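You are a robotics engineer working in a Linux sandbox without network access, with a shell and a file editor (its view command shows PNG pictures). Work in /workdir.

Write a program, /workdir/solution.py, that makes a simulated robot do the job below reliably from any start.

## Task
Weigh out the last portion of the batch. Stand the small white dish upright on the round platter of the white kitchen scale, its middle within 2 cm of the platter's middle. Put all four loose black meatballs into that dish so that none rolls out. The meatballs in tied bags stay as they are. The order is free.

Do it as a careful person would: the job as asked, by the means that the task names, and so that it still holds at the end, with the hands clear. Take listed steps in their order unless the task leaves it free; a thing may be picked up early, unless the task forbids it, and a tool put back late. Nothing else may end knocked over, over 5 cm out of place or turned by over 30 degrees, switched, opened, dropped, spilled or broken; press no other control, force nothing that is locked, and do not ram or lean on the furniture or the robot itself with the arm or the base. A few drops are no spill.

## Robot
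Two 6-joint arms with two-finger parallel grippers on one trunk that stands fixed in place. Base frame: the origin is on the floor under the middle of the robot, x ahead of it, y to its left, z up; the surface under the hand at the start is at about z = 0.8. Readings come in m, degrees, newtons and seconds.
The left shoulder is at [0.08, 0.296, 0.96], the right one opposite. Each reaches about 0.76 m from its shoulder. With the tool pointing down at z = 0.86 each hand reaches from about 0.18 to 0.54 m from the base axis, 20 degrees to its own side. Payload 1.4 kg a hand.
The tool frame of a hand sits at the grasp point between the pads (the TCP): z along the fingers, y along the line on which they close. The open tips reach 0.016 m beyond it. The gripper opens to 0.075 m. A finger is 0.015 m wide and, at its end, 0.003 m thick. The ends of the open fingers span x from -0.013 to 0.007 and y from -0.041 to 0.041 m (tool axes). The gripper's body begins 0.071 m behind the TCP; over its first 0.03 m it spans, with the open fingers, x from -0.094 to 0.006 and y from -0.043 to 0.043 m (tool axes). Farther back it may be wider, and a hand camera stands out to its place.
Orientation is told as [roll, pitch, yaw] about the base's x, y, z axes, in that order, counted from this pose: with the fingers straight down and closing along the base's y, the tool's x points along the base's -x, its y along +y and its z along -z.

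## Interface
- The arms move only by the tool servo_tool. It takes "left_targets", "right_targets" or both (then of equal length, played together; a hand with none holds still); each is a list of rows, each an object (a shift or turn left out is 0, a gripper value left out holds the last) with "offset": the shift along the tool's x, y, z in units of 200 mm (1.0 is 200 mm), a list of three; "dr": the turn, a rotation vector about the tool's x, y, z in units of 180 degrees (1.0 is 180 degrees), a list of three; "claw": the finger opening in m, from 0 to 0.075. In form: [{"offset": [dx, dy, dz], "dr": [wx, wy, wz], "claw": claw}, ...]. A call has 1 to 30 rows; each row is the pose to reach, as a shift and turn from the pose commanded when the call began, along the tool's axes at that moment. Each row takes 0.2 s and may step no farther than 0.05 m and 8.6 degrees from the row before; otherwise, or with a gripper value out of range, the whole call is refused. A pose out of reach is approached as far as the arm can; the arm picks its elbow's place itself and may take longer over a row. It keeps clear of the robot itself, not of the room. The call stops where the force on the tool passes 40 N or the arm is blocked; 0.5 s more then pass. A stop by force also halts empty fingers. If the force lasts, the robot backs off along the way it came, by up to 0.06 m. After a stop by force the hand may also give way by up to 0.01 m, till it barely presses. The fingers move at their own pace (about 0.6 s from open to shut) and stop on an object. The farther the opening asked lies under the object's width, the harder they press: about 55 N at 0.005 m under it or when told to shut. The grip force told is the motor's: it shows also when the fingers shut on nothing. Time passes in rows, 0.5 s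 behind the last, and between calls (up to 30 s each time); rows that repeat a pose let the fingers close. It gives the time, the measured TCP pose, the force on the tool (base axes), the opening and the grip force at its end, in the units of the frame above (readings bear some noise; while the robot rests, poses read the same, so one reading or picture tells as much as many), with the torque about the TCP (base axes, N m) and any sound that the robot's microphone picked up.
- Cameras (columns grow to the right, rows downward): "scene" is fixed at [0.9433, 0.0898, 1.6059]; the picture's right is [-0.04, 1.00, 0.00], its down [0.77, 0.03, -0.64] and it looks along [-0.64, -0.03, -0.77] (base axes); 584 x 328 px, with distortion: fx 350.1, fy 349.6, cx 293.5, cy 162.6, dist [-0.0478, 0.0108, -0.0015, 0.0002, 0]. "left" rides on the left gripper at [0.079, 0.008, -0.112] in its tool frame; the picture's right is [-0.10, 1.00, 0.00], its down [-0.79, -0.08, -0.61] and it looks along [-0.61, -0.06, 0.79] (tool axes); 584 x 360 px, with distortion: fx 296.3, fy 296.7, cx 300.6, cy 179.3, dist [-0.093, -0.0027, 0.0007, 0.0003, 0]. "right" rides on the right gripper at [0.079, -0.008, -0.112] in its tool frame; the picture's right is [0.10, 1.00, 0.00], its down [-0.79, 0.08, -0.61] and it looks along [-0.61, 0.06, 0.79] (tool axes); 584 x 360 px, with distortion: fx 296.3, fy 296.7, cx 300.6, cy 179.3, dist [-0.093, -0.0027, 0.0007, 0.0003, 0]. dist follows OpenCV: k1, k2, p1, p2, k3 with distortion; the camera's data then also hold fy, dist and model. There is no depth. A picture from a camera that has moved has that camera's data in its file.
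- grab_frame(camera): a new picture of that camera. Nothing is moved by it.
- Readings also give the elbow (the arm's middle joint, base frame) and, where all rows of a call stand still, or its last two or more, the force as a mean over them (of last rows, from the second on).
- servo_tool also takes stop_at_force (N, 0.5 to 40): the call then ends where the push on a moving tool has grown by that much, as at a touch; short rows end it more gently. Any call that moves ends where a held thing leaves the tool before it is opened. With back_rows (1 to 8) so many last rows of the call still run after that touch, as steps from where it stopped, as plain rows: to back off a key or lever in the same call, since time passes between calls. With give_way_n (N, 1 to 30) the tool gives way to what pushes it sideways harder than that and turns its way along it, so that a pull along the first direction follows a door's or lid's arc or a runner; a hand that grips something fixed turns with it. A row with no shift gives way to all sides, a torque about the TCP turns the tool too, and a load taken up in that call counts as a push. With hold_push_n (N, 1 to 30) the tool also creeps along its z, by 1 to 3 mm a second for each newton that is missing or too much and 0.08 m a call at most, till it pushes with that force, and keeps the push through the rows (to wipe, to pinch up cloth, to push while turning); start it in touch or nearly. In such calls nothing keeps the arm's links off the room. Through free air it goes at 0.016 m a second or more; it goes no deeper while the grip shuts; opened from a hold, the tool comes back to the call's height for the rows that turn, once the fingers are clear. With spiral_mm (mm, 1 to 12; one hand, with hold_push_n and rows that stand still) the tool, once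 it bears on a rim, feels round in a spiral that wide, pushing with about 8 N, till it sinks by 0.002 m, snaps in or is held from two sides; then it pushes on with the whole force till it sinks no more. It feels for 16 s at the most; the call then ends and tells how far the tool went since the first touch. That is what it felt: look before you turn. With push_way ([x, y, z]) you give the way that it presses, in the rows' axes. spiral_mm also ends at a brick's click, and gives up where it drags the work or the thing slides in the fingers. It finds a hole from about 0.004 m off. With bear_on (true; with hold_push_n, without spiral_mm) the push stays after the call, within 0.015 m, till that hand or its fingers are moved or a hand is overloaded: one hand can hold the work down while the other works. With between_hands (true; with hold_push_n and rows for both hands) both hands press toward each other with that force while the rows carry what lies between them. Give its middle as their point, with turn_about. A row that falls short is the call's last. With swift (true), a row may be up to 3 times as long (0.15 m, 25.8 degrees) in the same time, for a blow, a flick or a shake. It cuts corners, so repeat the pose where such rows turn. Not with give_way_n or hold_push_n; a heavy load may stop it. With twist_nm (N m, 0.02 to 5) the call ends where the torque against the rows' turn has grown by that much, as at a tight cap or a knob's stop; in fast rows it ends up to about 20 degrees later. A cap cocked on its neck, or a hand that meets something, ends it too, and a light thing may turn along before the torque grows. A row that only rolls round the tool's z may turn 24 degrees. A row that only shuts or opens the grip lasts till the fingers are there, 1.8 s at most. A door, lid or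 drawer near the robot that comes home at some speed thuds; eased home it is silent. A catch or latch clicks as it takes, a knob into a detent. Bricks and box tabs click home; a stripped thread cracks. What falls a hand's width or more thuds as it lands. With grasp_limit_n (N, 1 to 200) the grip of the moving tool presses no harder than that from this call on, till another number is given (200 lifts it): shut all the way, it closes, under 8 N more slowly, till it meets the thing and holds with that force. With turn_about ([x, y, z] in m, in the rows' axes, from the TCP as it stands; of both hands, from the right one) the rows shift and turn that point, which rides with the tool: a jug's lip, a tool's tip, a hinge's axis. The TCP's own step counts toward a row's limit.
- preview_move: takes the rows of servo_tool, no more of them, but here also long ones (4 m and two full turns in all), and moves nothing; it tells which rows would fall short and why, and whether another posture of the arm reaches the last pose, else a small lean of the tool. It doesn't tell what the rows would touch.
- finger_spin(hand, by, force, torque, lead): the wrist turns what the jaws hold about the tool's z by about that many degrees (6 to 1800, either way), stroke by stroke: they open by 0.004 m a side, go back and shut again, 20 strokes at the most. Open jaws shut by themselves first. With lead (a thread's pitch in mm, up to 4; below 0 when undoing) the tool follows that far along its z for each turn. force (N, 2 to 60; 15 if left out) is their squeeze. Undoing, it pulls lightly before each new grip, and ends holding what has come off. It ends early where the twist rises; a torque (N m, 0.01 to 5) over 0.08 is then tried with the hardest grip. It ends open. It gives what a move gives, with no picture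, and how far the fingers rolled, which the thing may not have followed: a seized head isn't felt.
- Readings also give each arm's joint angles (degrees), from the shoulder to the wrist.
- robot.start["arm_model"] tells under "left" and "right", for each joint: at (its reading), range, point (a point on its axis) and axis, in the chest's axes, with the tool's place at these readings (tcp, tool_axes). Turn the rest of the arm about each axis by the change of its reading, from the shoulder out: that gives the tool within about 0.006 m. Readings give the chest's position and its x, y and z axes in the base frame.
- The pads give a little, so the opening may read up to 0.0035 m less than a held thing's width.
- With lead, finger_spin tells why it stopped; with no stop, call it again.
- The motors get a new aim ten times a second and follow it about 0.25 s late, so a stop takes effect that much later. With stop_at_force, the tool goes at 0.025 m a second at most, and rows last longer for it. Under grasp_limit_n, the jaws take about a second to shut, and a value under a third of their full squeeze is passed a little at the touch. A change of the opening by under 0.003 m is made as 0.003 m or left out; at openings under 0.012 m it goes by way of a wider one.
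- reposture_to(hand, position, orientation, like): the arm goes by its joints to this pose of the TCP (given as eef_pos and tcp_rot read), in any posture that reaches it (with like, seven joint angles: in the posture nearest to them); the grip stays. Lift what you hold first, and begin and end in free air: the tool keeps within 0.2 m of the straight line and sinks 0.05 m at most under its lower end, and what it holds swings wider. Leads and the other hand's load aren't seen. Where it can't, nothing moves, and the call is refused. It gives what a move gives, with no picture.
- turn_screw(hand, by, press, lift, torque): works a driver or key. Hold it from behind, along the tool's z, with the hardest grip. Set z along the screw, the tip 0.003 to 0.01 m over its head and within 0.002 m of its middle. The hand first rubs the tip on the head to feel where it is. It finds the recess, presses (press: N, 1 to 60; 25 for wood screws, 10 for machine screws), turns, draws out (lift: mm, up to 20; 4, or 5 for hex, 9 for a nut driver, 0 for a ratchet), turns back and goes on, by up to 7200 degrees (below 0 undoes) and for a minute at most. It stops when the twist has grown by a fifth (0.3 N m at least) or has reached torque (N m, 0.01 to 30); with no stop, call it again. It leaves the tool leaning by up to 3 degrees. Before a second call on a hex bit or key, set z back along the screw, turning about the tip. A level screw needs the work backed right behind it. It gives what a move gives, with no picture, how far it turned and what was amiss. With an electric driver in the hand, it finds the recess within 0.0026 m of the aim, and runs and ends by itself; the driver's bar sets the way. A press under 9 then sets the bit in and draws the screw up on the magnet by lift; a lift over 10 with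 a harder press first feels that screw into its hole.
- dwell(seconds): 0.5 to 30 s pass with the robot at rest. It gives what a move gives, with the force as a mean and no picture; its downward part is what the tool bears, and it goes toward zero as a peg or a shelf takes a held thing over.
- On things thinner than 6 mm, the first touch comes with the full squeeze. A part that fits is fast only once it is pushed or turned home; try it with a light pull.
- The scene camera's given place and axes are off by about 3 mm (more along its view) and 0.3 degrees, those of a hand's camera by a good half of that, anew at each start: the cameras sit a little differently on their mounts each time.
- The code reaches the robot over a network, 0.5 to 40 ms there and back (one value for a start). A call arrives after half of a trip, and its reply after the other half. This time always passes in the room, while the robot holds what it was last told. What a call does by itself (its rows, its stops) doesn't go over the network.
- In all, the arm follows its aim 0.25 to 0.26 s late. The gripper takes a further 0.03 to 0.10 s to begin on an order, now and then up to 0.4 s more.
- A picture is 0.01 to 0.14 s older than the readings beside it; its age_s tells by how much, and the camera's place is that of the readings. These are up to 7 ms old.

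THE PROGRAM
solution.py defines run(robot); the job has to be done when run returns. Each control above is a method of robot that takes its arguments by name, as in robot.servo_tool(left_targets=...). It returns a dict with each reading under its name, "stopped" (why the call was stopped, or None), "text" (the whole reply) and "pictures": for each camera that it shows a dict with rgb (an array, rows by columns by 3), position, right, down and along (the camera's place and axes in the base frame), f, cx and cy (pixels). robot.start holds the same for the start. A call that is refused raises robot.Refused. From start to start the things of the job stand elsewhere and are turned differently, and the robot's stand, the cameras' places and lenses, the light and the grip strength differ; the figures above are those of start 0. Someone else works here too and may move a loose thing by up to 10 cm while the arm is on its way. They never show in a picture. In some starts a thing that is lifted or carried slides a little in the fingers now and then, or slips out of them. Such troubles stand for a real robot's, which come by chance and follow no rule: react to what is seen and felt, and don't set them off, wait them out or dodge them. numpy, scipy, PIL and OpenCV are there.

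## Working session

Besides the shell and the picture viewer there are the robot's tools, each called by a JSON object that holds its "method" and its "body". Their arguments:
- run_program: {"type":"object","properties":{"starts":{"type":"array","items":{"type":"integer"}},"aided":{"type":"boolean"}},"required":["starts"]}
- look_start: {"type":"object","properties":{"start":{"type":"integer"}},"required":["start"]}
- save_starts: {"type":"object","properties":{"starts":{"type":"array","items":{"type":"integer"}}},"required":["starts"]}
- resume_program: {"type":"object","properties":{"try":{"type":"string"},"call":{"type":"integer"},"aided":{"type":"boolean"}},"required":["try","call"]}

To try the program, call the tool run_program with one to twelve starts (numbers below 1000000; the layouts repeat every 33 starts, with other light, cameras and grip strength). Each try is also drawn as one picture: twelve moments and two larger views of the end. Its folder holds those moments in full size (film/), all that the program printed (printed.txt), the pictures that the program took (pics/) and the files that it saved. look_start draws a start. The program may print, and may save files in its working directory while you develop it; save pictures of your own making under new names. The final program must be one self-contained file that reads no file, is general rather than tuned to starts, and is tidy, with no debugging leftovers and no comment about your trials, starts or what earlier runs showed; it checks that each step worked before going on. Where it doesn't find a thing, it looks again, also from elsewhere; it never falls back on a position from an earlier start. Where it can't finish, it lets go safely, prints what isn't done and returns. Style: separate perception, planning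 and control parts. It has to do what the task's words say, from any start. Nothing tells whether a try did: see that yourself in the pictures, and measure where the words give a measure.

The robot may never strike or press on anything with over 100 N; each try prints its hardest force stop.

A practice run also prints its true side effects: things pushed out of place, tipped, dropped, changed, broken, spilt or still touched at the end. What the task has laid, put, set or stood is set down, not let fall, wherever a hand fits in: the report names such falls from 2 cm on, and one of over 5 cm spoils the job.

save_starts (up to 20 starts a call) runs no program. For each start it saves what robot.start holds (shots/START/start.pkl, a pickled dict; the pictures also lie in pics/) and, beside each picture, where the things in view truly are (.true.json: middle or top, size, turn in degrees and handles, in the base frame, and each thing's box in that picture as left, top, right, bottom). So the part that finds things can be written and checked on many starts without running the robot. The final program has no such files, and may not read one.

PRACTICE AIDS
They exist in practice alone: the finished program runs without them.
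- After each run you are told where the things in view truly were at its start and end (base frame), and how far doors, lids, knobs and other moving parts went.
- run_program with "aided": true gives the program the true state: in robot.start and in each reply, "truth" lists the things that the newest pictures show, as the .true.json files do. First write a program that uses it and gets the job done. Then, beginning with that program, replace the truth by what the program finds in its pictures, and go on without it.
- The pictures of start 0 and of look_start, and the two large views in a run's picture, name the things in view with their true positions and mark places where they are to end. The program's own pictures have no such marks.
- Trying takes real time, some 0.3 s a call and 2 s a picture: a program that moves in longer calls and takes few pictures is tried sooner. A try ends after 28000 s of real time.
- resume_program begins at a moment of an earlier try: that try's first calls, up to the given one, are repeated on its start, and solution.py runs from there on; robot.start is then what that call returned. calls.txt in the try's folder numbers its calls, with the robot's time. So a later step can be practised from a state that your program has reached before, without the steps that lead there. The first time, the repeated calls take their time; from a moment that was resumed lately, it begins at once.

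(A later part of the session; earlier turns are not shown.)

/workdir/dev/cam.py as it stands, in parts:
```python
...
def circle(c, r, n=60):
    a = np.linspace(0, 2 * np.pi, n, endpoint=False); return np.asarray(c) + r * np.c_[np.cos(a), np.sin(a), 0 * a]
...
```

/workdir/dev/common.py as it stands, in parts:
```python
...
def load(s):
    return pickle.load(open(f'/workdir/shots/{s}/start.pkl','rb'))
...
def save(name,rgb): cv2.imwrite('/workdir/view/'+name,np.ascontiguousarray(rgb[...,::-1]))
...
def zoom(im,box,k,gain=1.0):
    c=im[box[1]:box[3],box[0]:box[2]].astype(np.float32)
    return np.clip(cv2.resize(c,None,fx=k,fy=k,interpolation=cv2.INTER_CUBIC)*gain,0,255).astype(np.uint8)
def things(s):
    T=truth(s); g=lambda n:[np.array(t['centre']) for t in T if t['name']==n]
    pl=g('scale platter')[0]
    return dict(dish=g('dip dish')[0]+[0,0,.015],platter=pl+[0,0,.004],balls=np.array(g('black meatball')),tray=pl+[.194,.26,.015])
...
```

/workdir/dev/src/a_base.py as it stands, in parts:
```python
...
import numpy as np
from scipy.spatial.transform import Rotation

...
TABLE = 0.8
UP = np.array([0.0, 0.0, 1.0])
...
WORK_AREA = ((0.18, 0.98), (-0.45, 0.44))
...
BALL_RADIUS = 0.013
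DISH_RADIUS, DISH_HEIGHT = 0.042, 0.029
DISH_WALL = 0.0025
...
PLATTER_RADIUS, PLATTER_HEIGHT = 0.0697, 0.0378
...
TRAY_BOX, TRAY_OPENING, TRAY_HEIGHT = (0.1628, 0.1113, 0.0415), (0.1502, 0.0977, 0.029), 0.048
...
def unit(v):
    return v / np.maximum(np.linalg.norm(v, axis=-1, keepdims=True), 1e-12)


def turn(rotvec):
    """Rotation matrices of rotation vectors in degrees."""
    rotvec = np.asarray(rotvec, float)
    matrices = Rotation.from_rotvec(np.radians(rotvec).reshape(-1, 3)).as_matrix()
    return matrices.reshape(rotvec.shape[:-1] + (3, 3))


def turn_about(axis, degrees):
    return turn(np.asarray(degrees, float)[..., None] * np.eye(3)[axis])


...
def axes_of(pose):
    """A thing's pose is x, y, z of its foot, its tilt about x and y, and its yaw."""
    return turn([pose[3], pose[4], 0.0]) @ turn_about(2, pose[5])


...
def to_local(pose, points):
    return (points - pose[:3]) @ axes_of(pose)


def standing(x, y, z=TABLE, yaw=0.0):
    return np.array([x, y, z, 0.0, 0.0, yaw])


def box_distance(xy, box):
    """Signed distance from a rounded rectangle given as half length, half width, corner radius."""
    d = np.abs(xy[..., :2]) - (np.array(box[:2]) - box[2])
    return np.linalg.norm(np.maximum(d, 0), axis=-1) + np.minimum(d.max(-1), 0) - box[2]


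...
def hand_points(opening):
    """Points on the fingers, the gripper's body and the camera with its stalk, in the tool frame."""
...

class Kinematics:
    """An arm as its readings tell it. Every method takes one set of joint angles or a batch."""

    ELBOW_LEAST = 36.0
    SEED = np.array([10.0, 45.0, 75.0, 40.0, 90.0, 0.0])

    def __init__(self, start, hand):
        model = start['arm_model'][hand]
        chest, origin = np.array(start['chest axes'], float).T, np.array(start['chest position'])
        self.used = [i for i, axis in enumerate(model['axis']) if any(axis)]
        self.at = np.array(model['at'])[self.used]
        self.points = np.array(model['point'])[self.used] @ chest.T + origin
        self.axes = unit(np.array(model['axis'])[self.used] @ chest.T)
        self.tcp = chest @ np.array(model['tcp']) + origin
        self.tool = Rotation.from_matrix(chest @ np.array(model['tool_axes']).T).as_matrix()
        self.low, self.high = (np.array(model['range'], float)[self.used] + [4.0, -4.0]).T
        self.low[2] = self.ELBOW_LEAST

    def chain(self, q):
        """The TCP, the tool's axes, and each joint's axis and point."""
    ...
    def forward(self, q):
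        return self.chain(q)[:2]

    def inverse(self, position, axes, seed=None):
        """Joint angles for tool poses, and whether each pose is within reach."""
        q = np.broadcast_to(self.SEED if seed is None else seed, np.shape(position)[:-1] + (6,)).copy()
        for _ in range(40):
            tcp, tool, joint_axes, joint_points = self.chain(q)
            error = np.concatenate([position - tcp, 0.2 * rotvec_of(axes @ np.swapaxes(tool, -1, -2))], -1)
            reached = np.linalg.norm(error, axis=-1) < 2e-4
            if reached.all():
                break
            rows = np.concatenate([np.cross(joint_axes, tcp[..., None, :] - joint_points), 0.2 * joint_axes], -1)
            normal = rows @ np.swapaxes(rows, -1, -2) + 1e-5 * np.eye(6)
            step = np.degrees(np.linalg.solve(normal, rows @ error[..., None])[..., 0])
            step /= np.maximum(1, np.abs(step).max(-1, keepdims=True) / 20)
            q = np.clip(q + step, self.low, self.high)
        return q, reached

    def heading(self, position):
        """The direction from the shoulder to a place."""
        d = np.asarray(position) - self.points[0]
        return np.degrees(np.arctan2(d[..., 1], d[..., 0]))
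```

View /workdir/view/scales.png

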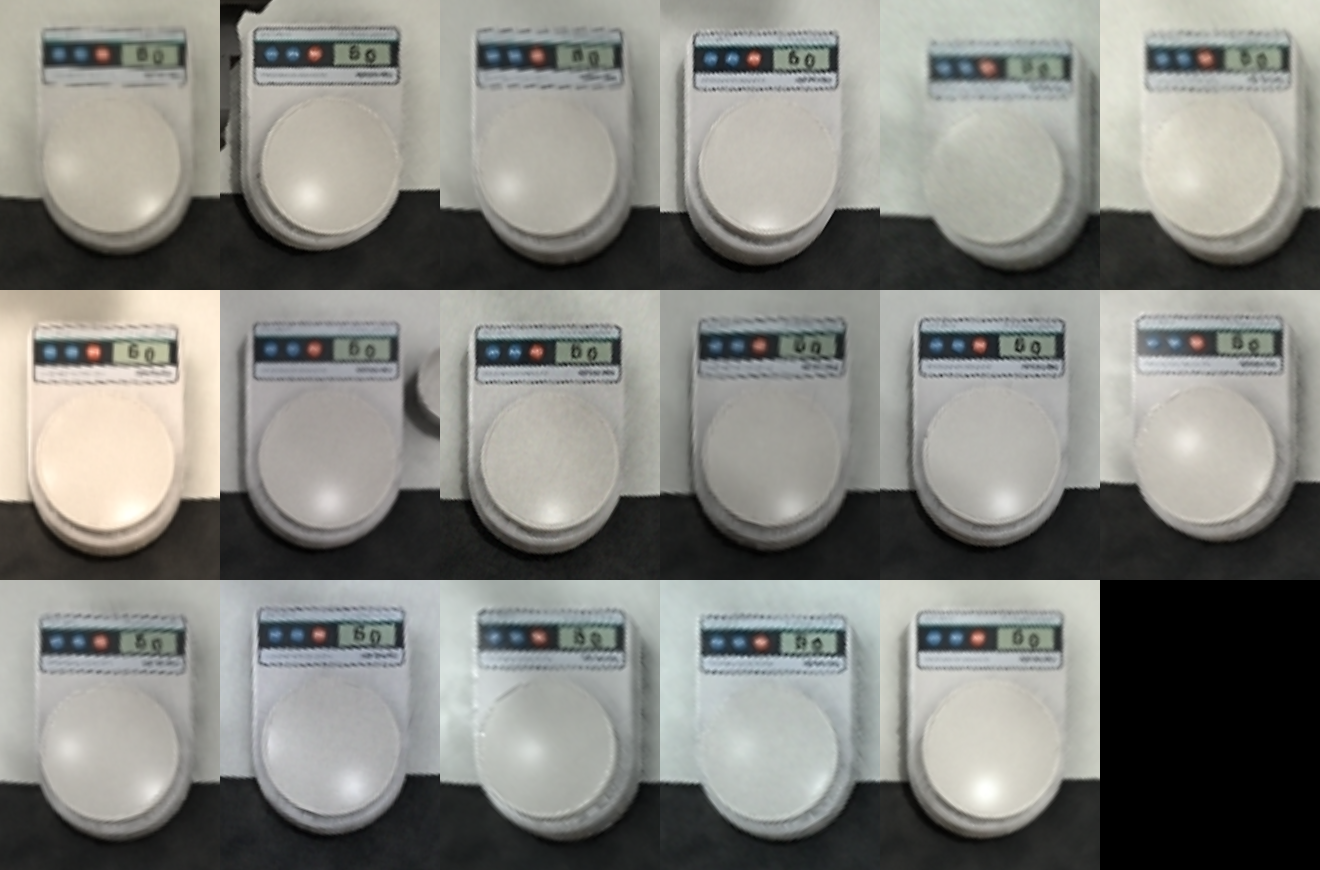

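```bash
cd /workdir/dev; python3 - <<'E'
s=open('src/a_base.py').read()
s=s.replace('''    def heading(self, position):''','''    def corrected(self, offsets, shift, twist):
        """The arm with offsets on its joints' readings, a shift of the whole and a twist of the tool."""
        arm = copy.copy(self)
        arm.at = self.at - offsets
        shift = shift + self.forward(self.HOME)[0] - arm.forward(self.HOME)[0]
        arm.points, arm.tcp, arm.tool = self.points + shift, self.tcp + shift, self.tool @ turn(twist)
        return arm

    def heading(self, position):''')
s=s.replace('''    SEED = np.array([10.0, 45.0, 75.0, 40.0, 90.0, 0.0])''','''    HOME = np.array([0.0, 27.0, 93.0, 60.0, 90.0, 0.0])''').replace('self.SEED','self.HOME')
s=s.replace('''class Kinematics:''','''def arm_parts(kinematics, joints, opening):
    """The links, the gripper and the fingers of an arm, each as points of a convex body."""
    tcp, tool, _, knuckles = kinematics.chain(joints)
    corners = np.vstack([np.eye(3), -np.eye(3)])
    links = [np.vstack([a + 0.06 * corners, b + 0.06 * corners]) for a, b in zip(knuckles[:-1], knuckles[1:])]
    return links + [hand_points(opening) @ tool.T + tcp]


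class Kinematics:''')
open('src/a_base.py','w').write(s)
E
cat > src/b_perception.py <<'E'
# ==================================================================== perception

# Edge points of a thing in its own frame. Seen from the camera along a tangent, the right side is
# the darker one where the sign is 1, the lighter one where it is -1, and either where it is 0.
Outline = namedtuple('Outline', 'points tangents signs')


def join(*outlines):
    return Outline(*(np.concatenate(part) for part in zip(*outlines)))


def ring(count):
    angles = (np.arange(count) + 0.5) * 2 * np.pi / count
    return np.stack([np.cos(angles), np.sin(angles), np.zeros(count)], -1)


def circle_outline(radius, z, sign, count):
    return Outline(radius * ring(count) + z * UP, np.cross(UP, ring(count)), np.full(count, sign))


def line_outline(start, end, sign, count):
    tangent = unit(np.subtract(end, start))
    return Outline(np.linspace(start, end, count), np.tile(tangent, (count, 1)), np.full(count, sign))


def box_outline(box, z, sign, spacing):
    a, b, radius = box[0] - box[2], box[1] - box[2], box[2]
    corners = circle_outline(radius, z, sign, 4 * round(np.pi * radius / 2 / spacing))
    corners.points[:, :2] += np.sign(corners.points[:, :2]) * [a, b]
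    sides = [line_outline((s * a, s * box[1], z), (-s * a, s * box[1], z), sign, round(2 * a / spacing))
             for s in (-1, 1)]
    ends = [line_outline((s * box[0], -s * b, z), (s * box[0], s * b, z), sign, round(2 * b / spacing))
            for s in (-1, 1)]
    return join(corners, *sides, *ends)


def key_strip_outline(z=0.0286):
    return join(line_outline((-0.129, -0.07, z), (-0.129, 0.066, z), 1, 36),
                line_outline((-0.1025, -0.07, z), (-0.1025, 0.066, z), -1, 36),
                line_outline((-0.124, 0.003, z), (-0.107, 0.003, z), 1, 8),
                line_outline((-0.124, 0.064, z), (-0.107, 0.064, z), -1, 6),
                line_outline((-0.124, -0.0735, z), (-0.107, -0.0735, z), -1, 8))


def fingertip_outline():
    """The edges of the open fingers as the hand's camera sees them, in the tool frame."""
    lines = []
    for side in (1, -1):
        for start, end, sign in FINGER_EDGES:
            lines.append(line_outline(np.multiply(start, (1, side, 1)), np.multiply(end, (1, side, 1)), sign * side, 10))
    return join(*lines)


FINGER_EDGES = [((-0.0065, 0.0375, 0.014), (-0.026, 0.0375, -0.012), 1),
                ((0.0065, 0.0402, 0.014), (0.0065, 0.044, -0.012), -1)]
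OUTLINES = {
    'tray': join(box_outline(TRAY_BOX, 0.046, 1, 0.007), box_outline(TRAY_OPENING, TRAY_HEIGHT, 0, 0.016)),
    'scale': join(circle_outline(PLATTER_RADIUS, PLATTER_HEIGHT, 1, 50), key_strip_outline()),
    'dish': circle_outline(DISH_RADIUS - DISH_WALL / 2, DISH_HEIGHT, 0, 60),
    'ball': circle_outline(BALL_RADIUS, 0.0, -1, 32),
    'fingers': fingertip_outline(),
}
ROUGHNESS = {'tray': 0.0005, 'scale': 0.0005, 'dish': 0.001, 'ball': 0.0012, 'fingers': 0.0002}
RIMS = {'tray': (TRAY_OPENING, 0.013, TRAY_HEIGHT), 'dish': ((DISH_RADIUS - DISH_WALL,) * 3, DISH_WALL, DISH_HEIGHT)}


class View:
    """One picture with its camera. A hand's picture also has the arm's joint readings."""

    def __init__(self, picture, joints=None):
        self.joints = joints
        self.position = np.array(picture['position'], float)
        self.axes = Rotation.from_matrix(np.array([picture[k] for k in ('right', 'down', 'along')]).T).as_matrix()
        self.focal = np.array([picture['f'], picture.get('fy', picture['f'])])
        self.centre = np.array([picture['cx'], picture['cy']])
        self.dist = np.array(picture.get('dist', np.zeros(5)), float)
        self.light = np.log(picture['rgb'].astype(np.float32).mean(2) + 15)
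        self.free = np.zeros(self.light.shape, np.uint8)
        self.free[2:-2, 2:-2] = 1

    def placed(self, position, axes):
        view = copy.copy(self)
        view.position, view.axes = position, axes
        return view

    def project(self, points):
        local = (points - self.position) @ self.axes
        depth = np.maximum(local[..., 2], 1e-4)
        x, y = local[..., 0] / depth, local[..., 1] / depth
        r2 = np.minimum(x * x + y * y, 2.5)
        k1, k2, p1, p2, k3 = self.dist
        gain = 1 + r2 * (k1 + r2 * (k2 + r2 * k3))
        return np.stack([x * gain + 2 * p1 * x * y + p2 * (r2 + 2 * x * x),
                         y * gain + p1 * (r2 + 2 * y * y) + 2 * p2 * x * y], -1) * self.focal + self.centre

    def scale(self, points):
        """Pixels per metre at these points."""
        return self.focal[0] / np.linalg.norm(points - self.position, axis=-1)

    def facing(self, points):
        """Axes at these points whose z points at the camera."""
        z = unit(self.position - points)
        x = unit(np.cross(z, self.axes[:, 1]))
        return np.stack([x, np.cross(z, x), z], -1)

    def sees(self, points):
        """Whether points fall within the picture and clear of the robot."""
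        return sample(self.free, self.project(points), cv2.INTER_NEAREST) > 0

    def cover(self, points, margin):
        """Leave out the part of the picture that a convex body takes up."""
        points = points[(points - self.position) @ self.axes[:, 2] > 0.01]
        if len(points):
            hull = cv2.convexHull(np.clip(self.project(points), -4000, 4000).round().astype(np.int32))
            cv2.fillConvexPoly(self.free, hull, 0)
            cv2.polylines(self.free, [hull], True, 0, 2 * margin)

    def gradient(self, blur):
        smooth = cv2.GaussianBlur(self.light, (0, 0), blur)
        return np.dstack([cv2.Sobel(smooth, -1, 1, 0), cv2.Sobel(smooth, -1, 0, 1)]) * (blur / 8)

    def flat_slopes(self, grid, faint):
        """Slopes of brightness over a level grid, as complex numbers whose size saturates above faint."""
        flat = cv2.GaussianBlur(sample(self.light, self.project(grid)), (0, 0), 0.8)
        slope = (cv2.Sobel(flat, -1, 0, 1) + 1j * cv2.Sobel(flat, -1, 1, 0)) / 8 * self.sees(grid)
        return (slope / (np.abs(slope) + faint)).astype(np.complex64)


def sample(image, pixels, interpolation=cv2.INTER_LINEAR):
    flat = np.clip(pixels, -9999, 9999).astype(np.float32).reshape(-1, 2)
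    padded = np.resize(flat, (len(flat) // 1024 + 1, 1024, 2))
    values = cv2.remap(image, padded, None, interpolation)
    return values.reshape(-1, *image.shape[2:])[:len(flat)].reshape(pixels.shape[:-1] + image.shape[2:])


GRID_STEP = 0.002


def ground_grid(z, area=WORK_AREA):
    x, y = np.meshgrid(np.arange(*area[0], GRID_STEP), np.arange(*area[1], GRID_STEP), indexing='ij')
    return np.stack([x, y, np.full_like(x, z)], -1)


def best_place(grid, scores, foot, yaw=0.0):
    x, y, _ = grid[np.unravel_index(scores.argmax(), scores.shape)]
    return scores.max(), standing(x, y, foot, yaw)


def search_outline(view, name, yaws):
    """The score and the pose of the best fit of an outline anywhere on the table."""
    outline = OUTLINES[name]
    grid = ground_grid(TABLE + np.median(outline.points[:, 2]))
    slopes = view.flat_slopes(grid, 0.04)
    reach = int(np.linalg.norm(outline.points, axis=1).max() / GRID_STEP)
    size = [cv2.getOptimalDFTSize(n + reach) for n in slopes.shape]
    spectrum = fft.fft2(slopes, size)
    found = []
    for yaw in yaws:
        rot = turn_about(2, yaw).T
        kernel = np.zeros(size, np.complex64)
        cells = tuple(np.round(outline.points @ rot / GRID_STEP).astype(int)[:, :2].T)
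        np.add.at(kernel, cells, outline.signs * (outline.tangents @ rot @ [1j, -1, 0]) / np.abs(outline.signs).sum())
        scores = fft.ifft2(spectrum * np.conj(fft.fft2(kernel))).real[:grid.shape[0], :grid.shape[1]]
        found.append(best_place(grid, scores, TABLE, yaw))
    return max(found, key=lambda pair: pair[0])


def search_dish(view, foot, allowed):
    """The score and the pose of the ring of the dish's size whose weaker half is clearest."""
    grid = ground_grid(foot + DISH_HEIGHT)
    slopes = view.flat_slopes(grid, 0.004)
    votes = []
    for x, y, _ in ring(24):
        across = slopes * np.complex64(x - 1j * y)
        radial = np.abs(across.real) - np.abs(across.imag)
        radii = (DISH_RADIUS + np.array([-0.004, -0.002, 0, 0.002])) / GRID_STEP
        votes.append(np.max([np.roll(radial, (-round(r * x), -round(r * y)), (0, 1)) for r in radii], 0))
    return best_place(grid, np.sort(votes, 0)[:12].mean(0) * allowed(grid), foot)


def edge_strength(slope, signs):
    return np.where(signs == 0, np.abs(slope), -slope * signs)


def nearest_edges(gradient, pixels, normals, signs, reach):
    """How far along its normal the strongest edge within reach lies from each pixel, and how clear it is."""
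    offsets = reach[:, None] * np.linspace(-1, 1, 33)
    slopes = sample(gradient, pixels[:, None] + offsets[..., None] * normals[:, None], cv2.INTER_CUBIC)
    strength = edge_strength((slopes * normals[:, None]).sum(-1), signs[:, None])
    best = strength.argmax(1)
    clear = np.tanh(np.maximum(strength.max(1) - 0.005, 0) / 0.02) * (best % 32 > 0)
    return offsets[np.arange(len(best)), best], clear


def align_edges(view, pixels, normals, signs, motions):
    """The mix of the possible motions of these pixels that lays them best on edges, by random search."""
    random = np.random.default_rng(0)
    _, sizes, ways = np.linalg.svd(np.einsum('nik,ni->nk', motions, normals), full_matrices=False)
    ways = ways[sizes > np.sqrt(len(pixels)) * 0.6]
    motions = (motions @ ways.T).reshape(len(pixels) * 2, len(ways))
    mean, spread = np.zeros(len(ways)), np.eye(len(ways))
    for _ in range(14 if len(ways) else 0):
        mixes = random.multivariate_normal(mean, spread, 1200)
        moves = (mixes @ motions.T).reshape(len(mixes), -1, 2)
        blur = np.clip(0.4 * (moves * normals).sum(-1).std(0).mean(), 1.0, 6.0)
        slopes = sample(view.gradient(blur) * view.free[..., None], pixels + moves)
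        strength = np.tanh(edge_strength((slopes * normals).sum(-1), signs) / 0.1) * np.where(signs == 0, 0.7, 1)
        best = mixes[np.argsort((mixes ** 2).sum(1) * 0.7 - strength.sum(1))[:60]]
        mean, spread = best.mean(0), np.atleast_2d(np.cov(best.T)) * 1.3
    return mean @ ways


def spread_of(shift, turned):
    return np.concatenate([np.broadcast_to(shift, 3), np.broadcast_to(turned, 3)])


class Estimate:
    """A Kalman filter over the errors of the arm and the cameras, and over the poses of the things."""

    ERRORS = {'joints': np.array([0.7, 1.0, 0.8, 3.5, 1.8, 1.8]), 'arm': spread_of(0.004, 0.4),
              'mount': spread_of((0.0015, 0.0015, 0.002), 0.2), 'scene': spread_of((0.003, 0.003, 0.006), 0.3)}
    DRIFT = {'arm': spread_of(0.0008, 0.2), 'scene': spread_of(0.0002, 0.0)}
    FRESH = {'tray': spread_of((0.008, 0.008, 0.0005), (0.1, 0.1, 2.5)),
             'scale': spread_of((0.008, 0.008, 0.0005), (0.1, 0.1, 2.5)),
             'dish': spread_of((0.005, 0.005, 0.0007), (0.5, 0.5, 0.0)),
             'ball': spread_of((0.003, 0.003, 0.001), 0.0)}
    IN_HAND = spread_of(0.005, (8.0, 8.0, 0.0))
    ROWS = {name: i for i, name in enumerate([*ERRORS, *FRESH])}

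    def __init__(self, kinematics):
        self.kinematics = kinematics
        self.state = np.zeros((len(self.ROWS), 6))
        self.cov = np.diag(np.concatenate([*self.ERRORS.values(), *self.FRESH.values()]) ** 2)
        self.known = set()

    def __getitem__(self, name):
        return self.state[self.ROWS[name]].copy()

    def place(self, name, pose, spread=None):
        """Start anew with a thing at about this pose."""
        block = slice(6 * self.ROWS[name], 6 * self.ROWS[name] + 6)
        self.state[self.ROWS[name]] = pose
        self.cov[block, :] = self.cov[:, block] = 0
        self.cov[block, block] = np.diag((self.FRESH[name] if spread is None else spread) ** 2)
        self.known.add(name)

    def loosen(self, name, spread):
        block = slice(6 * self.ROWS[name], 6 * self.ROWS[name] + 6)
        self.cov[block, block] += np.diag(spread ** 2)

    def moved(self, step):
        other = copy.copy(self)
        other.state = self.state + step.reshape(-1, 6)
        return other

    def arm(self):
        """The kinematics that tell where the tool truly is."""
        return self.kinematics.corrected(self['joints'], self['arm'][:3], self['arm'][3:])

    def camera(self, view):
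        """The view with its camera where it truly is."""
        error = self['scene' if view.joints is None else 'mount']
        position, axes = view.position + view.axes @ error[:3], view.axes @ turn(error[3:])
        if view.joints is not None:
            read, read_axes = self.kinematics.forward(view.joints)
            true, true_axes = self.arm().forward(view.joints)
            position, axes = true + true_axes @ read_axes.T @ (position - read), true_axes @ read_axes.T @ axes
        return view.placed(position, axes)

    def in_sight(self, camera, points):
        """Whether the camera sees these points past the robot and past the rims of the tray and the dish."""
        visible = camera.sees(points)
        for name in self.known & set(RIMS):
            opening, width, height = RIMS[name]
            local, eye = to_local(self[name], points), to_local(self[name], camera.position)
            at_rim = local + (eye - local) * ((height - local[..., 2:]) / (eye[2] - local[..., 2:]))
            gap = box_distance(at_rim, opening)
            visible &= (local[..., 2] > height - 0.004) | np.where(box_distance(local, opening) < 0, gap < 0, gap > width)
        return visible

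    def edges(self, view, names):
        """The camera, and the points and tangents of these things' outlines in the base frame."""
        camera, points, tangents = self.camera(view), [], []
        for name in names:
            if name == 'fingers':
                origin, axes = self.arm().forward(view.joints)
            else:
                origin = self[name][:3]
                axes = camera.facing(origin) if name == 'ball' else axes_of(self[name])
            points.append(OUTLINES[name].points @ axes.T + origin)
            tangents.append(OUTLINES[name].tangents @ axes.T)
        return camera, np.vstack(points), np.vstack(tangents)

    def linearised(self, view, names, root):
        """The outlines' pixels, their normals, how root's columns move them, their visibility and their scale."""
        camera, points, tangents = self.edges(view, names)
        pixels = camera.project(points)
        normals = unit(camera.project(points + 1e-4 * tangents) - pixels)[:, ::-1] * [-1, 1]
        shifted = [self.moved(0.01 * column).edges(view, names) for column in root.T]
        motions = np.stack([(other.project(moved) - pixels) / 0.01 for other, moved, _ in shifted], -1)
        return pixels, normals, motions, self.in_sight(camera, points), camera.scale(points)

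    def fitted(self, view, names):
        """The estimate after this picture, and for each thing in sight the share of its outline that fits."""
        owners = np.concatenate([np.full(len(OUTLINES[name].signs), i) for i, name in enumerate(names)])
        signs = np.concatenate([OUTLINES[name].signs for name in names])
        roughness = np.array([ROUGHNESS[name] for name in names])[owners]
        sizes = np.sqrt(np.diag(self.cov)) + 1e-12
        values, vectors = np.linalg.eigh(self.cov / np.outer(sizes, sizes))
        root = sizes[:, None] * vectors[:, values > 1e-9] * np.sqrt(values[values > 1e-9])
        count = root.shape[1]
        pixels, normals, motions, visible, _ = self.linearised(view, names, root)
        if not visible.any():
            return self, {}
        mix = np.zeros(count + len(names))
        mix[:count] = align_edges(view, pixels[visible], normals[visible], signs[visible], motions[visible])
        pixels, normals, motions, visible, scale = self.moved(root @ mix[:count]).linearised(view, names, root)
        noise = np.hypot(0.5, roughness * scale)
        swelling = np.eye(len(names))[owners] * noise[:, None] * 0.7
        rows = np.hstack([np.einsum('nik,ni->nk', motions, normals), swelling])
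        gradient, origin = view.gradient(0.9), mix.copy()
        for slack in (3.0, 2.0, 1.0, 1.0):
            shift = rows @ (mix - origin)
            offsets, clear = nearest_edges(gradient, pixels + shift[:, None] * normals, normals, signs, slack + 2 * noise)
            target = offsets + rows @ mix
            for _ in range(3):
                misfit = (target - rows @ mix) / noise
                weights = 0.3 * visible * clear / (1 + misfit ** 2) / noise ** 2
                information = np.eye(len(mix)) + rows.T @ (rows * weights[:, None])
                mix = np.linalg.solve(information, rows.T @ (weights * target))
        result = self.moved(root @ mix[:count])
        result.cov = root @ np.linalg.inv(information)[:count, :count] @ root.T
        fits = clear * (np.abs(misfit) < 1.5)
        return result, {name: fits[visible & (owners == i)].mean() for i, name in enumerate(names)
                        if visible[owners == i].mean() > 0.3}
E
sed -i 's/^from scipy.spatial/from scipy import fft\nfrom scipy.spatial/' src/a_base.py
cat > t_search.py <<'E'
import sys,time
from common import *
exec(open('src/a_base.py').read()+open('src/b_perception.py').read())
np.set_printoptions(precision=1,suppress=True,linewidth=170)
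for s in range(33):
    st=load(s); v=View(st['pictures']['scene']); T=things(s); t=time.time()
    for h in ('left','right'):
        K=Kinematics(st,h)
        for part in arm_parts(K,np.array(st[h+'_joint angles'])[K.used],.075): v.cover(part,3)
    a,sc=search_outline(v,'scale',range(-180,180,4)); b,tr=search_outline(v,'tray',range(-90,90,3))
    c,di=search_dish(v,TABLE,lambda g:1); d,_=search_dish(v,TABLE,lambda g:np.linalg.norm(g[...,:2]-T['dish'][:2],axis=-1)>.04)
    E=Estimate(Kinematics(st,'left')); E.place('scale',sc);E.place('tray',tr);E.place('dish',di); t1=time.time()
    E2,sup=E.fitted(v,['scale','tray','dish'])
    f=lambda E:' '.join('%s %.1f'%((E[n][:2]-T[m][:2])*1e3,E[n][5]) for n,m in (('scale','platter'),('tray','tray'),('dish','dish')))
    print(s,'%.2f %.2f %.2f/%.2f'%(a,b,c,d),f(E2),' '.join('%.2f'%x for x in sup.values()),'%.1f %.1f'%(t1-t,time.time()-t1))
E
python3 t_search.py
```

```text
0 0.56 0.49 0.79/0.49 [-8.2 -0.6] -0.2 [-4.  -1.1] -2.7 [-4.5 -0. ] 0.0 0.81 0.97 0.90 0.8 0.3
1 0.63 0.51 0.76/0.47 [-7.8  0.2] -0.3 [-3.6  0.8] -2.8 [-5.1  0.4] 0.0 0.83 0.81 0.65 0.8 0.4
2 0.59 0.78 0.79/0.57 [-5.1  1.6] -0.4 [-4.9  3.8] -2.3 [-3.5  1.6] 0.0 0.75 0.81 0.66 0.8 0.4
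3 0.61 0.47 0.77/0.59 [-5.3  1.1] -0.1 [-1.8  1.8] -2.7 [-3.5  1.7] 0.0 0.79 0.82 0.82 0.8 0.3
4 0.63 0.48 0.80/0.52 [-5.3 -2.4] 0.2 [-1.2 -1.7] -2.6 [-4.4 -1.1] 0.0 0.79 0.86 0.84 0.7 0.3
5 0.58 0.51 0.82/0.54 [ 2.1 -0.3] -0.3 [ 6.9 -0.2] -2.8 [ 3.9 -0.1] 0.0 0.83 0.77 0.82 0.6 0.3
6 0.62 0.56 0.77/0.60 [-4.2 -1.8] -0.1 [-3.8  0.6] -2.6 [-3.8 -0.9] 0.0 0.80 0.64 0.80 0.7 0.4
7 0.64 0.62 0.76/0.55 [-4.3  0.4] -0.0 [-3.8  3.1] -2.4 [-4.2 -0.4] 0.0 0.83 0.72 0.68 0.6 0.4
8 0.48 0.46 0.81/0.54 [-224.1    1. ] -179.5 [7.6 1.1] -2.5 [4.7 1.9] 0.0 0.59 0.77 0.73 0.8 0.4
9 0.65 0.50 0.81/0.52 [-1.5  4.1] -0.3 [1.7 5.6] -2.6 [1.3 5.5] 0.0 0.82 0.99 0.86 0.7 0.3
10 0.55 0.47 0.80/0.57 [-4.9  1.6] -0.2 [-1.6  1.9] -2.6 [-5.4  2.4] 0.0 0.77 0.84 0.79 0.7 0.3
11 0.65 0.79 0.80/0.57 [-0.5  6.1] -0.2 [2.  8.1] -2.5 [1.1 6.2] 0.0 0.83 0.81 0.86 0.7 0.4
12 0.56 0.47 0.86/0.50 [-1.  -4.6] -0.1 [-0.3 -3.5] -2.7 [-0.3 -4.6] 0.0 0.83 0.75 0.86 0.7 0.3
13 0.55 0.52 0.71/0.55 [ 1.8 -0.5] -0.2 [-15.1   1.5] -2.5 [4.8 0.7] 0.0 0.82 0.48 0.64 0.8 0.4
14 0.65 0.70 0.79/0.59 [-2.4 -2.8] -0.1 [-0.6 -1.9] -2.5 [-0.5 -3.2] 0.0 0.80 0.80 0.92 0.8 0.4
15 0.60 0.47 0.81/0.59 [ 1.6 -0.1] -0.1 [ 5.6 -0.1] -2.8 [ 3.8 -0.2] 0.0 0.85 0.82 0.89 0.7 0.3
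16 0.61 0.59 0.85/0.62 [-1.6  0. ] 0.1 [-1.7  2.6] -2.5 [-2.   1.1] 0.0 0.84 0.73 0.88 0.8 0.4
17 0.58 0.50 0.76/0.56 [1.6 1.1] 0.0 [3.5 2.1] -2.3 [2.3 1.6] 0.0 0.80 0.92 0.88 0.7 0.3
18 0.64 0.69 0.79/0.46 [-5.4  0.9] 0.1 [-2.5  2.1] -2.6 [-6.7  3.9] 0.0 0.80 0.90 0.79 0.6 0.4
19 0.63 0.60 0.81/0.51 [-8.5  1. ] 0.1 [-31.5   3.3] -2.4 [-5.4 -0.7] 0.0 0.81 0.56 0.65 0.7 0.4
20 0.62 0.62 0.80/0.49 [-6.8  2.1] -0.2 [-2.9  2.7] -2.8 [-3.6  1.5] 0.0 0.84 0.78 0.88 0.8 0.4
21 0.52 0.46 0.83/0.47 [-227.1   -3.4] -179.8 [ 7.2 -2.6] -2.6 [ 6.4 -1.3] 0.0 0.59 0.87 0.82 0.8 0.3
22 0.56 0.57 0.82/0.57 [-7.2 -6. ] -0.2 [-5.4 -4.2] -2.4 [-5.6 -3.7] 0.0 0.79 0.93 0.91 0.7 0.3
23 0.66 0.68 0.76/0.57 [ 1.3 -0.2] -0.2 [3.  2.6] -2.4 [2.9 1.9] 0.0 0.80 0.66 0.77 0.6 0.4
24 0.58 0.51 0.84/0.49 [ 0.2 -3.1] -0.4 [ 4.3 -2.3] -2.6 [ 4.  -1.1] 0.0 0.83 0.93 0.91 0.6 0.3
25 0.63 0.72 0.75/0.57 [-2.3  0.1] 0.0 [0.1 1.9] -2.5 [ 0.7 -1.9] 0.0 0.80 0.82 0.70 0.6 0.4
26 0.65 0.58 0.81/0.48 [-6.4  0.6] 0.1 [-3.9  2.5] -2.5 [-5.1  1.4] 0.0 0.82 0.93 0.89 0.6 0.3
27 0.58 0.48 0.85/0.52 [ 3.9 -2.6] -0.1 [ 6.2 -0.9] -2.4 [ 6.  -1.6] 0.0 0.80 0.95 0.92 0.8 0.3
28 0.57 0.52 0.80/0.60 [-2.4 -4.4] -0.6 [ 2.  -1.7] -2.5 [-4.5 -1.6] 0.0 0.76 0.83 0.66 0.6 0.3
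29 0.66 0.71 0.75/0.62 [-11.8   2.6] -0.3 [-8.4  3.5] -2.8 [-9.9  5.4] 0.0 0.80 0.68 0.86 0.6 0.4
30 0.53 0.54 0.79/0.57 [ 2.1 -4. ] -0.4 [ 4.5 -2.7] -2.5 [ 3.5 -1.5] 0.0 0.77 0.82 0.92 0.7 0.3
31 0.62 0.52 0.81/0.60 [-2.8 -2.6] -0.1 [-1.4 -0.6] -2.5 [-2.1  0. ] 0.0 0.79 0.94 0.84 0.7 0.4
32 0.67 0.70 0.75/0.59 [-2.6  2.3] -0.5 [0.3 2.9] -2.8 [1.3 1.6] 0.0 0.80 0.75 0.74 0.7 0.4
```

```bash
cd /workdir/dev; cat >> common.py <<'E'
def source(parts='ab'):
    import glob
    return '\n'.join(open(f).read() for f in sorted(glob.glob('/workdir/dev/src/*.py')) if f.split('/')[-1][0] in parts)
def overlay(rgb,E,view,names,k=2,box=None,gain=1.0,extra=()):
    cam,P,_=E.edges(view,names); uv=cam.project(P); vis=E.in_sight(cam,P)
    box=box or (0,0,rgb.shape[1],rgb.shape[0]); box=[int(max(0,b)) for b in box]
    rgb=rgb.copy(); edge=cv2.morphologyEx(view.free,cv2.MORPH_GRADIENT,np.ones((2,2)))>0; rgb[edge]=(0,90,200)
    im=zoom(rgb,box,k,gain)
    for p,v in zip((uv-box[:2]+.5)*k-.5,vis):
        if abs(p).max()<5000: cv2.circle(im,tuple(np.round(p).astype(int)),1,(0,255,0) if v else (255,0,0),-1)
    for e in extra:
        p=(cam.project(e)-box[:2]+.5)*k-.5
        if abs(p).max()<5000: cv2.circle(im,tuple(np.round(p).astype(int)),int(cam.scale(e)*.013*k),(255,255,0),1)
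    return im
E
cat > /tmp/a.py <<'E'
import sys,time; sys.path.insert(0,'/workdir/dev')
from common import *
exec(source())
ims=[]
for s in (8,13,19,23):
    st=load(s); v=View(st['pictures']['scene']); T=things(s); t=time.time()
    for h in ('left','right'):
        K=Kinematics(st,h)
        for part in arm_parts(K,np.array(st[h+'_joint angles'])[K.used],.075): v.cover(part,3)
    a,sc=search_outline(v,'scale',range(-180,180,4)); b,tr=search_outline(v,'tray',range(-90,90,3))
    c,di=search_dish(v,TABLE,lambda g:1)
    E=Estimate(Kinematics(st,'left')); E.place('scale',sc);E.place('tray',tr);E.place('dish',di); t1=time.time()
    E2,sup=E.fitted(v,['scale','tray','dish'])
    u=v.project(T['tray']/2+T['platter']/2)
    ims.append(overlay(st['pictures']['scene']['rgb'],E2,v,['scale','tray','dish'],3,(u[0]-140,u[1]-110,u[0]+130,u[1]+70)))
save('a.png',grid(ims,2))
E
python3 /tmp/a.py
```

```text
(no output)
```

View /workdir/view/a.png

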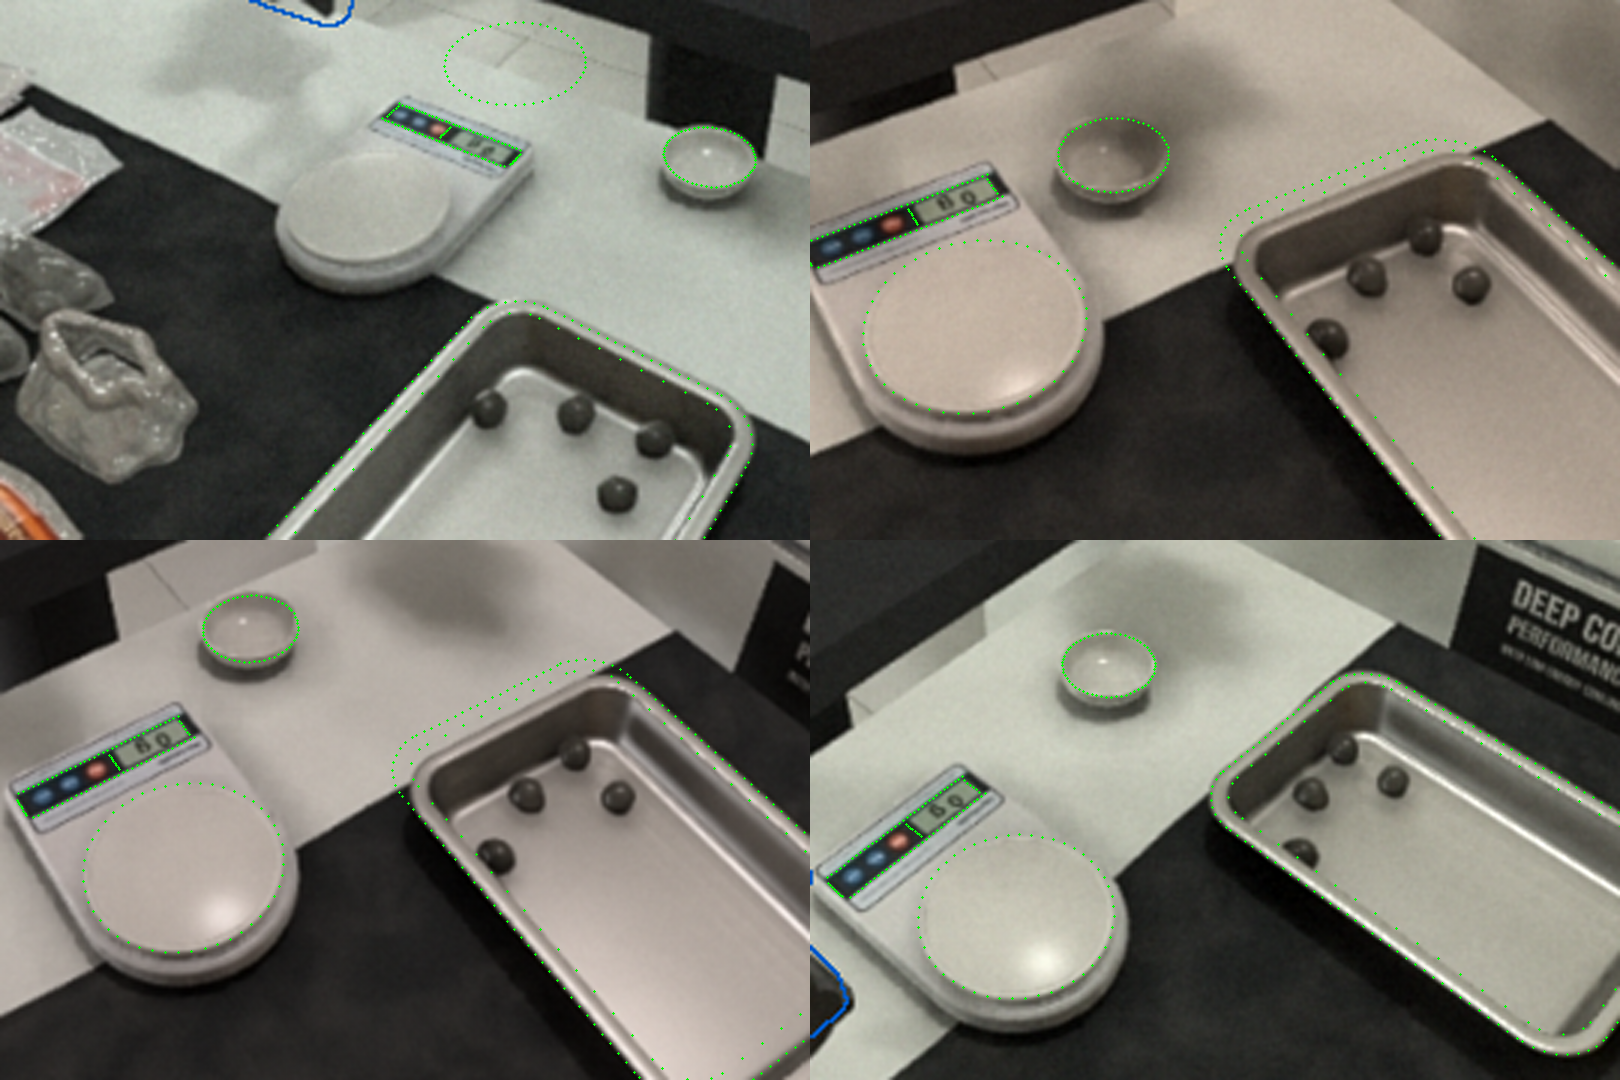

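```bash
cd /workdir/dev; python3 - <<'E'
s=open('src/b_perception.py').read()
a=s.index('def search_outline'); b=s.index('def search_dish')
s=s[:a]+'''def search_outline(view, name, yaws):
    """The score and the pose of the best fit of an outline anywhere on the table."""
    points, tangents, signs = OUTLINES[name]
    grid = ground_grid(TABLE)
    size = [cv2.getOptimalDFTSize(n + int(np.linalg.norm(points, axis=1).max() / GRID_STEP)) for n in grid.shape[:2]]
    layers = []
    for z, signed in set(zip(points[:, 2], signs != 0)):
        slopes = view.flat_slopes(grid + z * UP, 0.04)
        field = slopes if signed else slopes ** 2 / (np.abs(slopes) + 1e-6)
        layers.append(((points[:, 2] == z) & ((signs != 0) == signed), fft.fft2(field, size)))
    found = []
    for yaw in yaws:
        rot = turn_about(2, yaw).T
        cells = np.round(points @ rot / GRID_STEP).astype(int)[:, :2]
        lefts = tangents @ rot @ [1j, -1, 0]
        weights = np.where(signs == 0, lefts ** 2, signs * lefts) / len(signs)
        total = 0
        for members, spectrum in layers:
            kernel = np.zeros(size, np.complex64)
            np.add.at(kernel, tuple(cells[members].T), weights[members])
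            total = total + spectrum * np.conj(fft.fft2(kernel))
        found.append(best_place(grid, fft.ifft2(total).real[:grid.shape[0], :grid.shape[1]], TABLE, yaw))
    return max(found, key=lambda pair: pair[0])


'''+s[b:]
s=s.replace("""    'tray': join(box_outline(TRAY_BOX, 0.046, 1, 0.007), box_outline(TRAY_OPENING, TRAY_HEIGHT, 0, 0.016)),""","""    'tray': join(box_outline(TRAY_BOX, 0.046, 1, 0.011), box_outline(TRAY_BOX, 0.046, 0, 0.016),
                 box_outline(TRAY_OPENING, TRAY_HEIGHT, -1, 0.011)),""")
open('src/b_perception.py','w').write(s)
E
python3 t_search.py | awk '{printf "%s\n",$0}' | cut -c1-110
```

```text
0 0.67 0.49 0.79/0.49 [-7.8 -0.5] -0.2 [-4.1 -1.2] -2.7 [-4.3 -0.1] 0.0 0.81 0.96 0.92 1.3 0.4
1 0.71 0.50 0.76/0.47 [-7.9 -0.1] -0.3 [-4.1  0.3] -2.8 [-4.9  0.1] 0.0 0.84 0.72 0.65 1.2 0.4
2 0.59 0.70 0.79/0.57 [-5.   0.9] -0.3 [-5.4  2.5] -2.3 [-4.1  2.4] 0.0 0.79 0.84 0.66 1.1 0.4
3 0.63 0.48 0.77/0.59 [-5.   1.1] -0.2 [-3.6  1.9] -2.8 [-3.1  1.6] 0.0 0.79 0.83 0.82 1.3 0.4
4 0.65 0.47 0.80/0.52 [-5.3 -2.4] 0.2 [-1.9 -1.8] -2.6 [-4.2 -1.1] 0.0 0.79 0.77 0.84 1.2 0.4
5 0.68 0.48 0.82/0.54 [ 2.1 -0.5] -0.3 [ 6.1 -0.4] -2.9 [ 3.9 -0.3] 0.0 0.83 0.77 0.82 1.0 0.4
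6 0.71 0.48 0.77/0.60 [-3.7 -1.8] -0.1 [-3.7  0.5] -2.5 [-3.5 -1. ] 0.0 0.81 0.67 0.86 1.1 0.4
7 0.73 0.58 0.76/0.55 [-1.5 -0.7] -0.0 [-1.2  1.8] -2.3 [-0.9  0.8] 0.0 0.83 0.73 0.82 1.1 0.4
8 0.62 0.46 0.81/0.54 [5.6 1.3] 0.3 [5.4 0.8] -2.4 [2.2 0.8] 0.0 0.79 0.77 0.73 1.1 0.4
9 0.67 0.49 0.81/0.52 [-1.5  4.4] -0.3 [1.3 5.9] -2.6 [1.3 5.9] 0.0 0.82 0.95 0.86 1.1 0.3
10 0.64 0.48 0.80/0.57 [-4.3  2. ] -0.2 [-2.7  2.3] -2.6 [-5.   2.8] 0.0 0.78 0.85 0.76 1.1 0.4
11 0.69 0.70 0.80/0.57 [-0.3  5.5] -0.3 [2.2 7.2] -2.6 [1.4 5.5] 0.0 0.83 0.75 0.88 1.4 0.5
12 0.69 0.47 0.86/0.50 [-0.9 -4.8] -0.1 [-0.6 -3.8] -2.8 [-0.2 -4.9] 0.0 0.83 0.74 0.86 1.2 0.4
13 0.71 0.45 0.71/0.55 [ 2.8 -1.5] -0.2 [ 3.  -0.1] -2.5 [ 5.9 -0.2] 0.0 0.82 0.66 0.63 1.2 0.4
14 0.68 0.68 0.79/0.59 [-2.2 -3.2] -0.1 [-0.9 -2.4] -2.5 [-0.4 -3.6] 0.0 0.80 0.73 0.91 1.1 0.4
15 0.70 0.46 0.81/0.59 [ 1.5 -0.1] -0.1 [ 3.9 -0. ] -2.8 [ 3.8 -0.3] 0.0 0.84 0.79 0.89 1.0 0.3
16 0.73 0.54 0.85/0.62 [-1.2 -0.6] 0.2 [-1.8  2. ] -2.4 [-1.6  0.5] 0.0 0.84 0.71 0.88 1.2 0.4
17 0.67 0.49 0.76/0.56 [1.7 1.5] 0.0 [2.8 2.4] -2.4 [2.4 2. ] 0.0 0.80 0.96 0.88 1.1 0.4
18 0.67 0.69 0.79/0.46 [-4.7  1.3] 0.2 [-1.8  2.2] -2.6 [-6.1  3.9] 0.0 0.80 0.87 0.78 1.3 0.4
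19 0.70 0.58 0.81/0.51 [-8.   0.1] 0.1 [-8.7  1.7] -2.2 [-5.  -1.7] 0.0 0.81 0.69 0.65 1.2 0.4
20 0.69 0.62 0.80/0.49 [-6.5  2.2] -0.2 [-3.7  2.5] -2.8 [-3.4  1.4] 0.0 0.84 0.79 0.88 1.2 0.4
21 0.65 0.47 0.83/0.47 [ 3.4 -2.7] -0.1 [ 6.  -2.5] -2.6 [ 5.4 -1.4] 0.0 0.76 0.82 0.84 1.1 0.4
22 0.67 0.56 0.82/0.57 [-7.2 -6.1] -0.2 [-5.4 -4.2] -2.4 [-5.7 -3.7] 0.0 0.79 0.92 0.91 1.2 0.4
23 0.70 0.63 0.76/0.57 [1.4 0.1] -0.2 [2.4 2.3] -2.4 [2.9 1.9] 0.0 0.80 0.76 0.79 1.4 0.5
24 0.69 0.51 0.84/0.49 [-0.1 -2.7] -0.4 [ 3.9 -2.1] -2.6 [ 3.7 -0.9] 0.0 0.83 0.91 0.91 1.3 0.4
25 0.72 0.66 0.75/0.57 [-2.1  0.4] 0.1 [-1.  2.] -2.5 [ 0.5 -1.9] 0.0 0.80 0.76 0.70 1.3 0.5
26 0.65 0.57 0.81/0.48 [-6.6  0.6] 0.1 [-4.5  2.5] -2.5 [-5.4  1.4] 0.0 0.82 0.95 0.88 1.2 0.4
27 0.66 0.48 0.85/0.52 [ 3.8 -2.3] -0.1 [ 6.  -0.6] -2.5 [ 5.9 -1.2] 0.0 0.80 0.99 0.91 1.5 0.4
28 0.63 0.52 0.80/0.60 [-2.5 -4.4] -0.6 [ 0.3 -1.8] -2.5 [-4.5 -1.8] 0.0 0.75 0.85 0.63 1.2 0.4
29 0.67 0.64 0.75/0.62 [-11.7   1.8] -0.3 [-7.7  2.5] -2.9 [-9.9  4.5] 0.0 0.80 0.66 0.86 1.4 0.5
30 0.66 0.54 0.79/0.57 [ 1.9 -3.9] -0.5 [ 3.7 -2.4] -2.6 [ 3.2 -1.4] 0.0 0.77 0.86 0.91 1.5 0.4
31 0.68 0.51 0.81/0.60 [-2.8 -2.6] -0.1 [-1.5 -0.6] -2.5 [-2.1  0.1] 0.0 0.79 0.92 0.83 1.1 0.3
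32 0.70 0.65 0.75/0.59 [-2.6  1.9] -0.4 [-0.4  2.2] -2.7 [1.2 1.4] 0.0 0.80 0.75 0.80 1.0 0.4
```

```bash
cd /workdir/dev; cat > /tmp/a.py <<'E'
import sys,time; sys.path.insert(0,'/workdir/dev')
from common import *
exec(source())
np.set_printoptions(precision=2,suppress=True,linewidth=170)
from scipy.optimize import least_squares
def tool_of(r): return np.array(r['left_eef_pos']),Rotation.from_euler('xyz',r['left_tcp_rot'],degrees=True).as_matrix()@DOWN_POSE
# median picture in nominal camera: dark mask averaged over starts
V=[];ims=[]
for s in range(33):
    st=load(s); p,R=tool_of(st); v=View(st['pictures']['left']); v=v.placed((v.position-p)@R,R.T@v.axes); V.append(v)
    if s<4: print(v.position*1e3,v.axes[:,2],v.focal,v.centre)
# resample all into camera of start 0 via the plane through the tips
v0=V[0]; 
acc=[]
for v in V:
    y,z=np.meshgrid(np.arange(-.065,.065,.0002),np.arange(.025,-.045,-.0002))
    P=np.stack([np.full_like(y,FINGER_FACE),y,z],-1)
    acc.append(sample(v.light,v.project(P)))
m=np.median(acc,0); im=np.dstack([np.clip((np.exp(m)-15)*1.6,0,255).astype(np.uint8)]*3).copy()
im=cv2.resize(im,None,fx=2,fy=2)
c=V[0].position
for P in OUTLINES['fingers'].points:
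    Q=c+(P-c)*(FINGER_FACE-c[0])/(P[0]-c[0]); cv2.circle(im,(int((Q[1]+.065)/.0001),int((.025-Q[2])/.0001)),2,(0,255,0),-1)
for yy in range(-60,61,10): cv2.putText(im,str(yy),(int((yy/1e3+.065)/.0001),12),0,.4,(255,255,0),1); cv2.line(im,(int((yy/1e3+.065)/.0001),0),(int((yy/1e3+.065)/.0001),30),(255,255,0))
for zz in range(-40,21,10): cv2.putText(im,str(zz),(2,int((.025-zz/1e3)/.0001)),0,.4,(255,255,0),1); cv2.line(im,(0,int((.025-zz/1e3)/.0001)),(30,int((.025-zz/1e3)/.0001)),(255,255,0))
save('a.png',im)
E
python3 /tmp/a.py
```

```text
[  78.3     7.51 -112.69] [-0.61 -0.06  0.79] [296.3 296.7] [300.6 179.3]
[  78.79    7.51 -112.98] [-0.61 -0.06  0.79] [296.3 296.7] [300.6 179.3]
[  79.31    7.45 -112.86] [-0.61 -0.06  0.79] [296.3 296.7] [300.6 179.3]
[  79.4     8.01 -112.86] [-0.61 -0.06  0.79] [296.3 296.7] [300.6 179.3]
```

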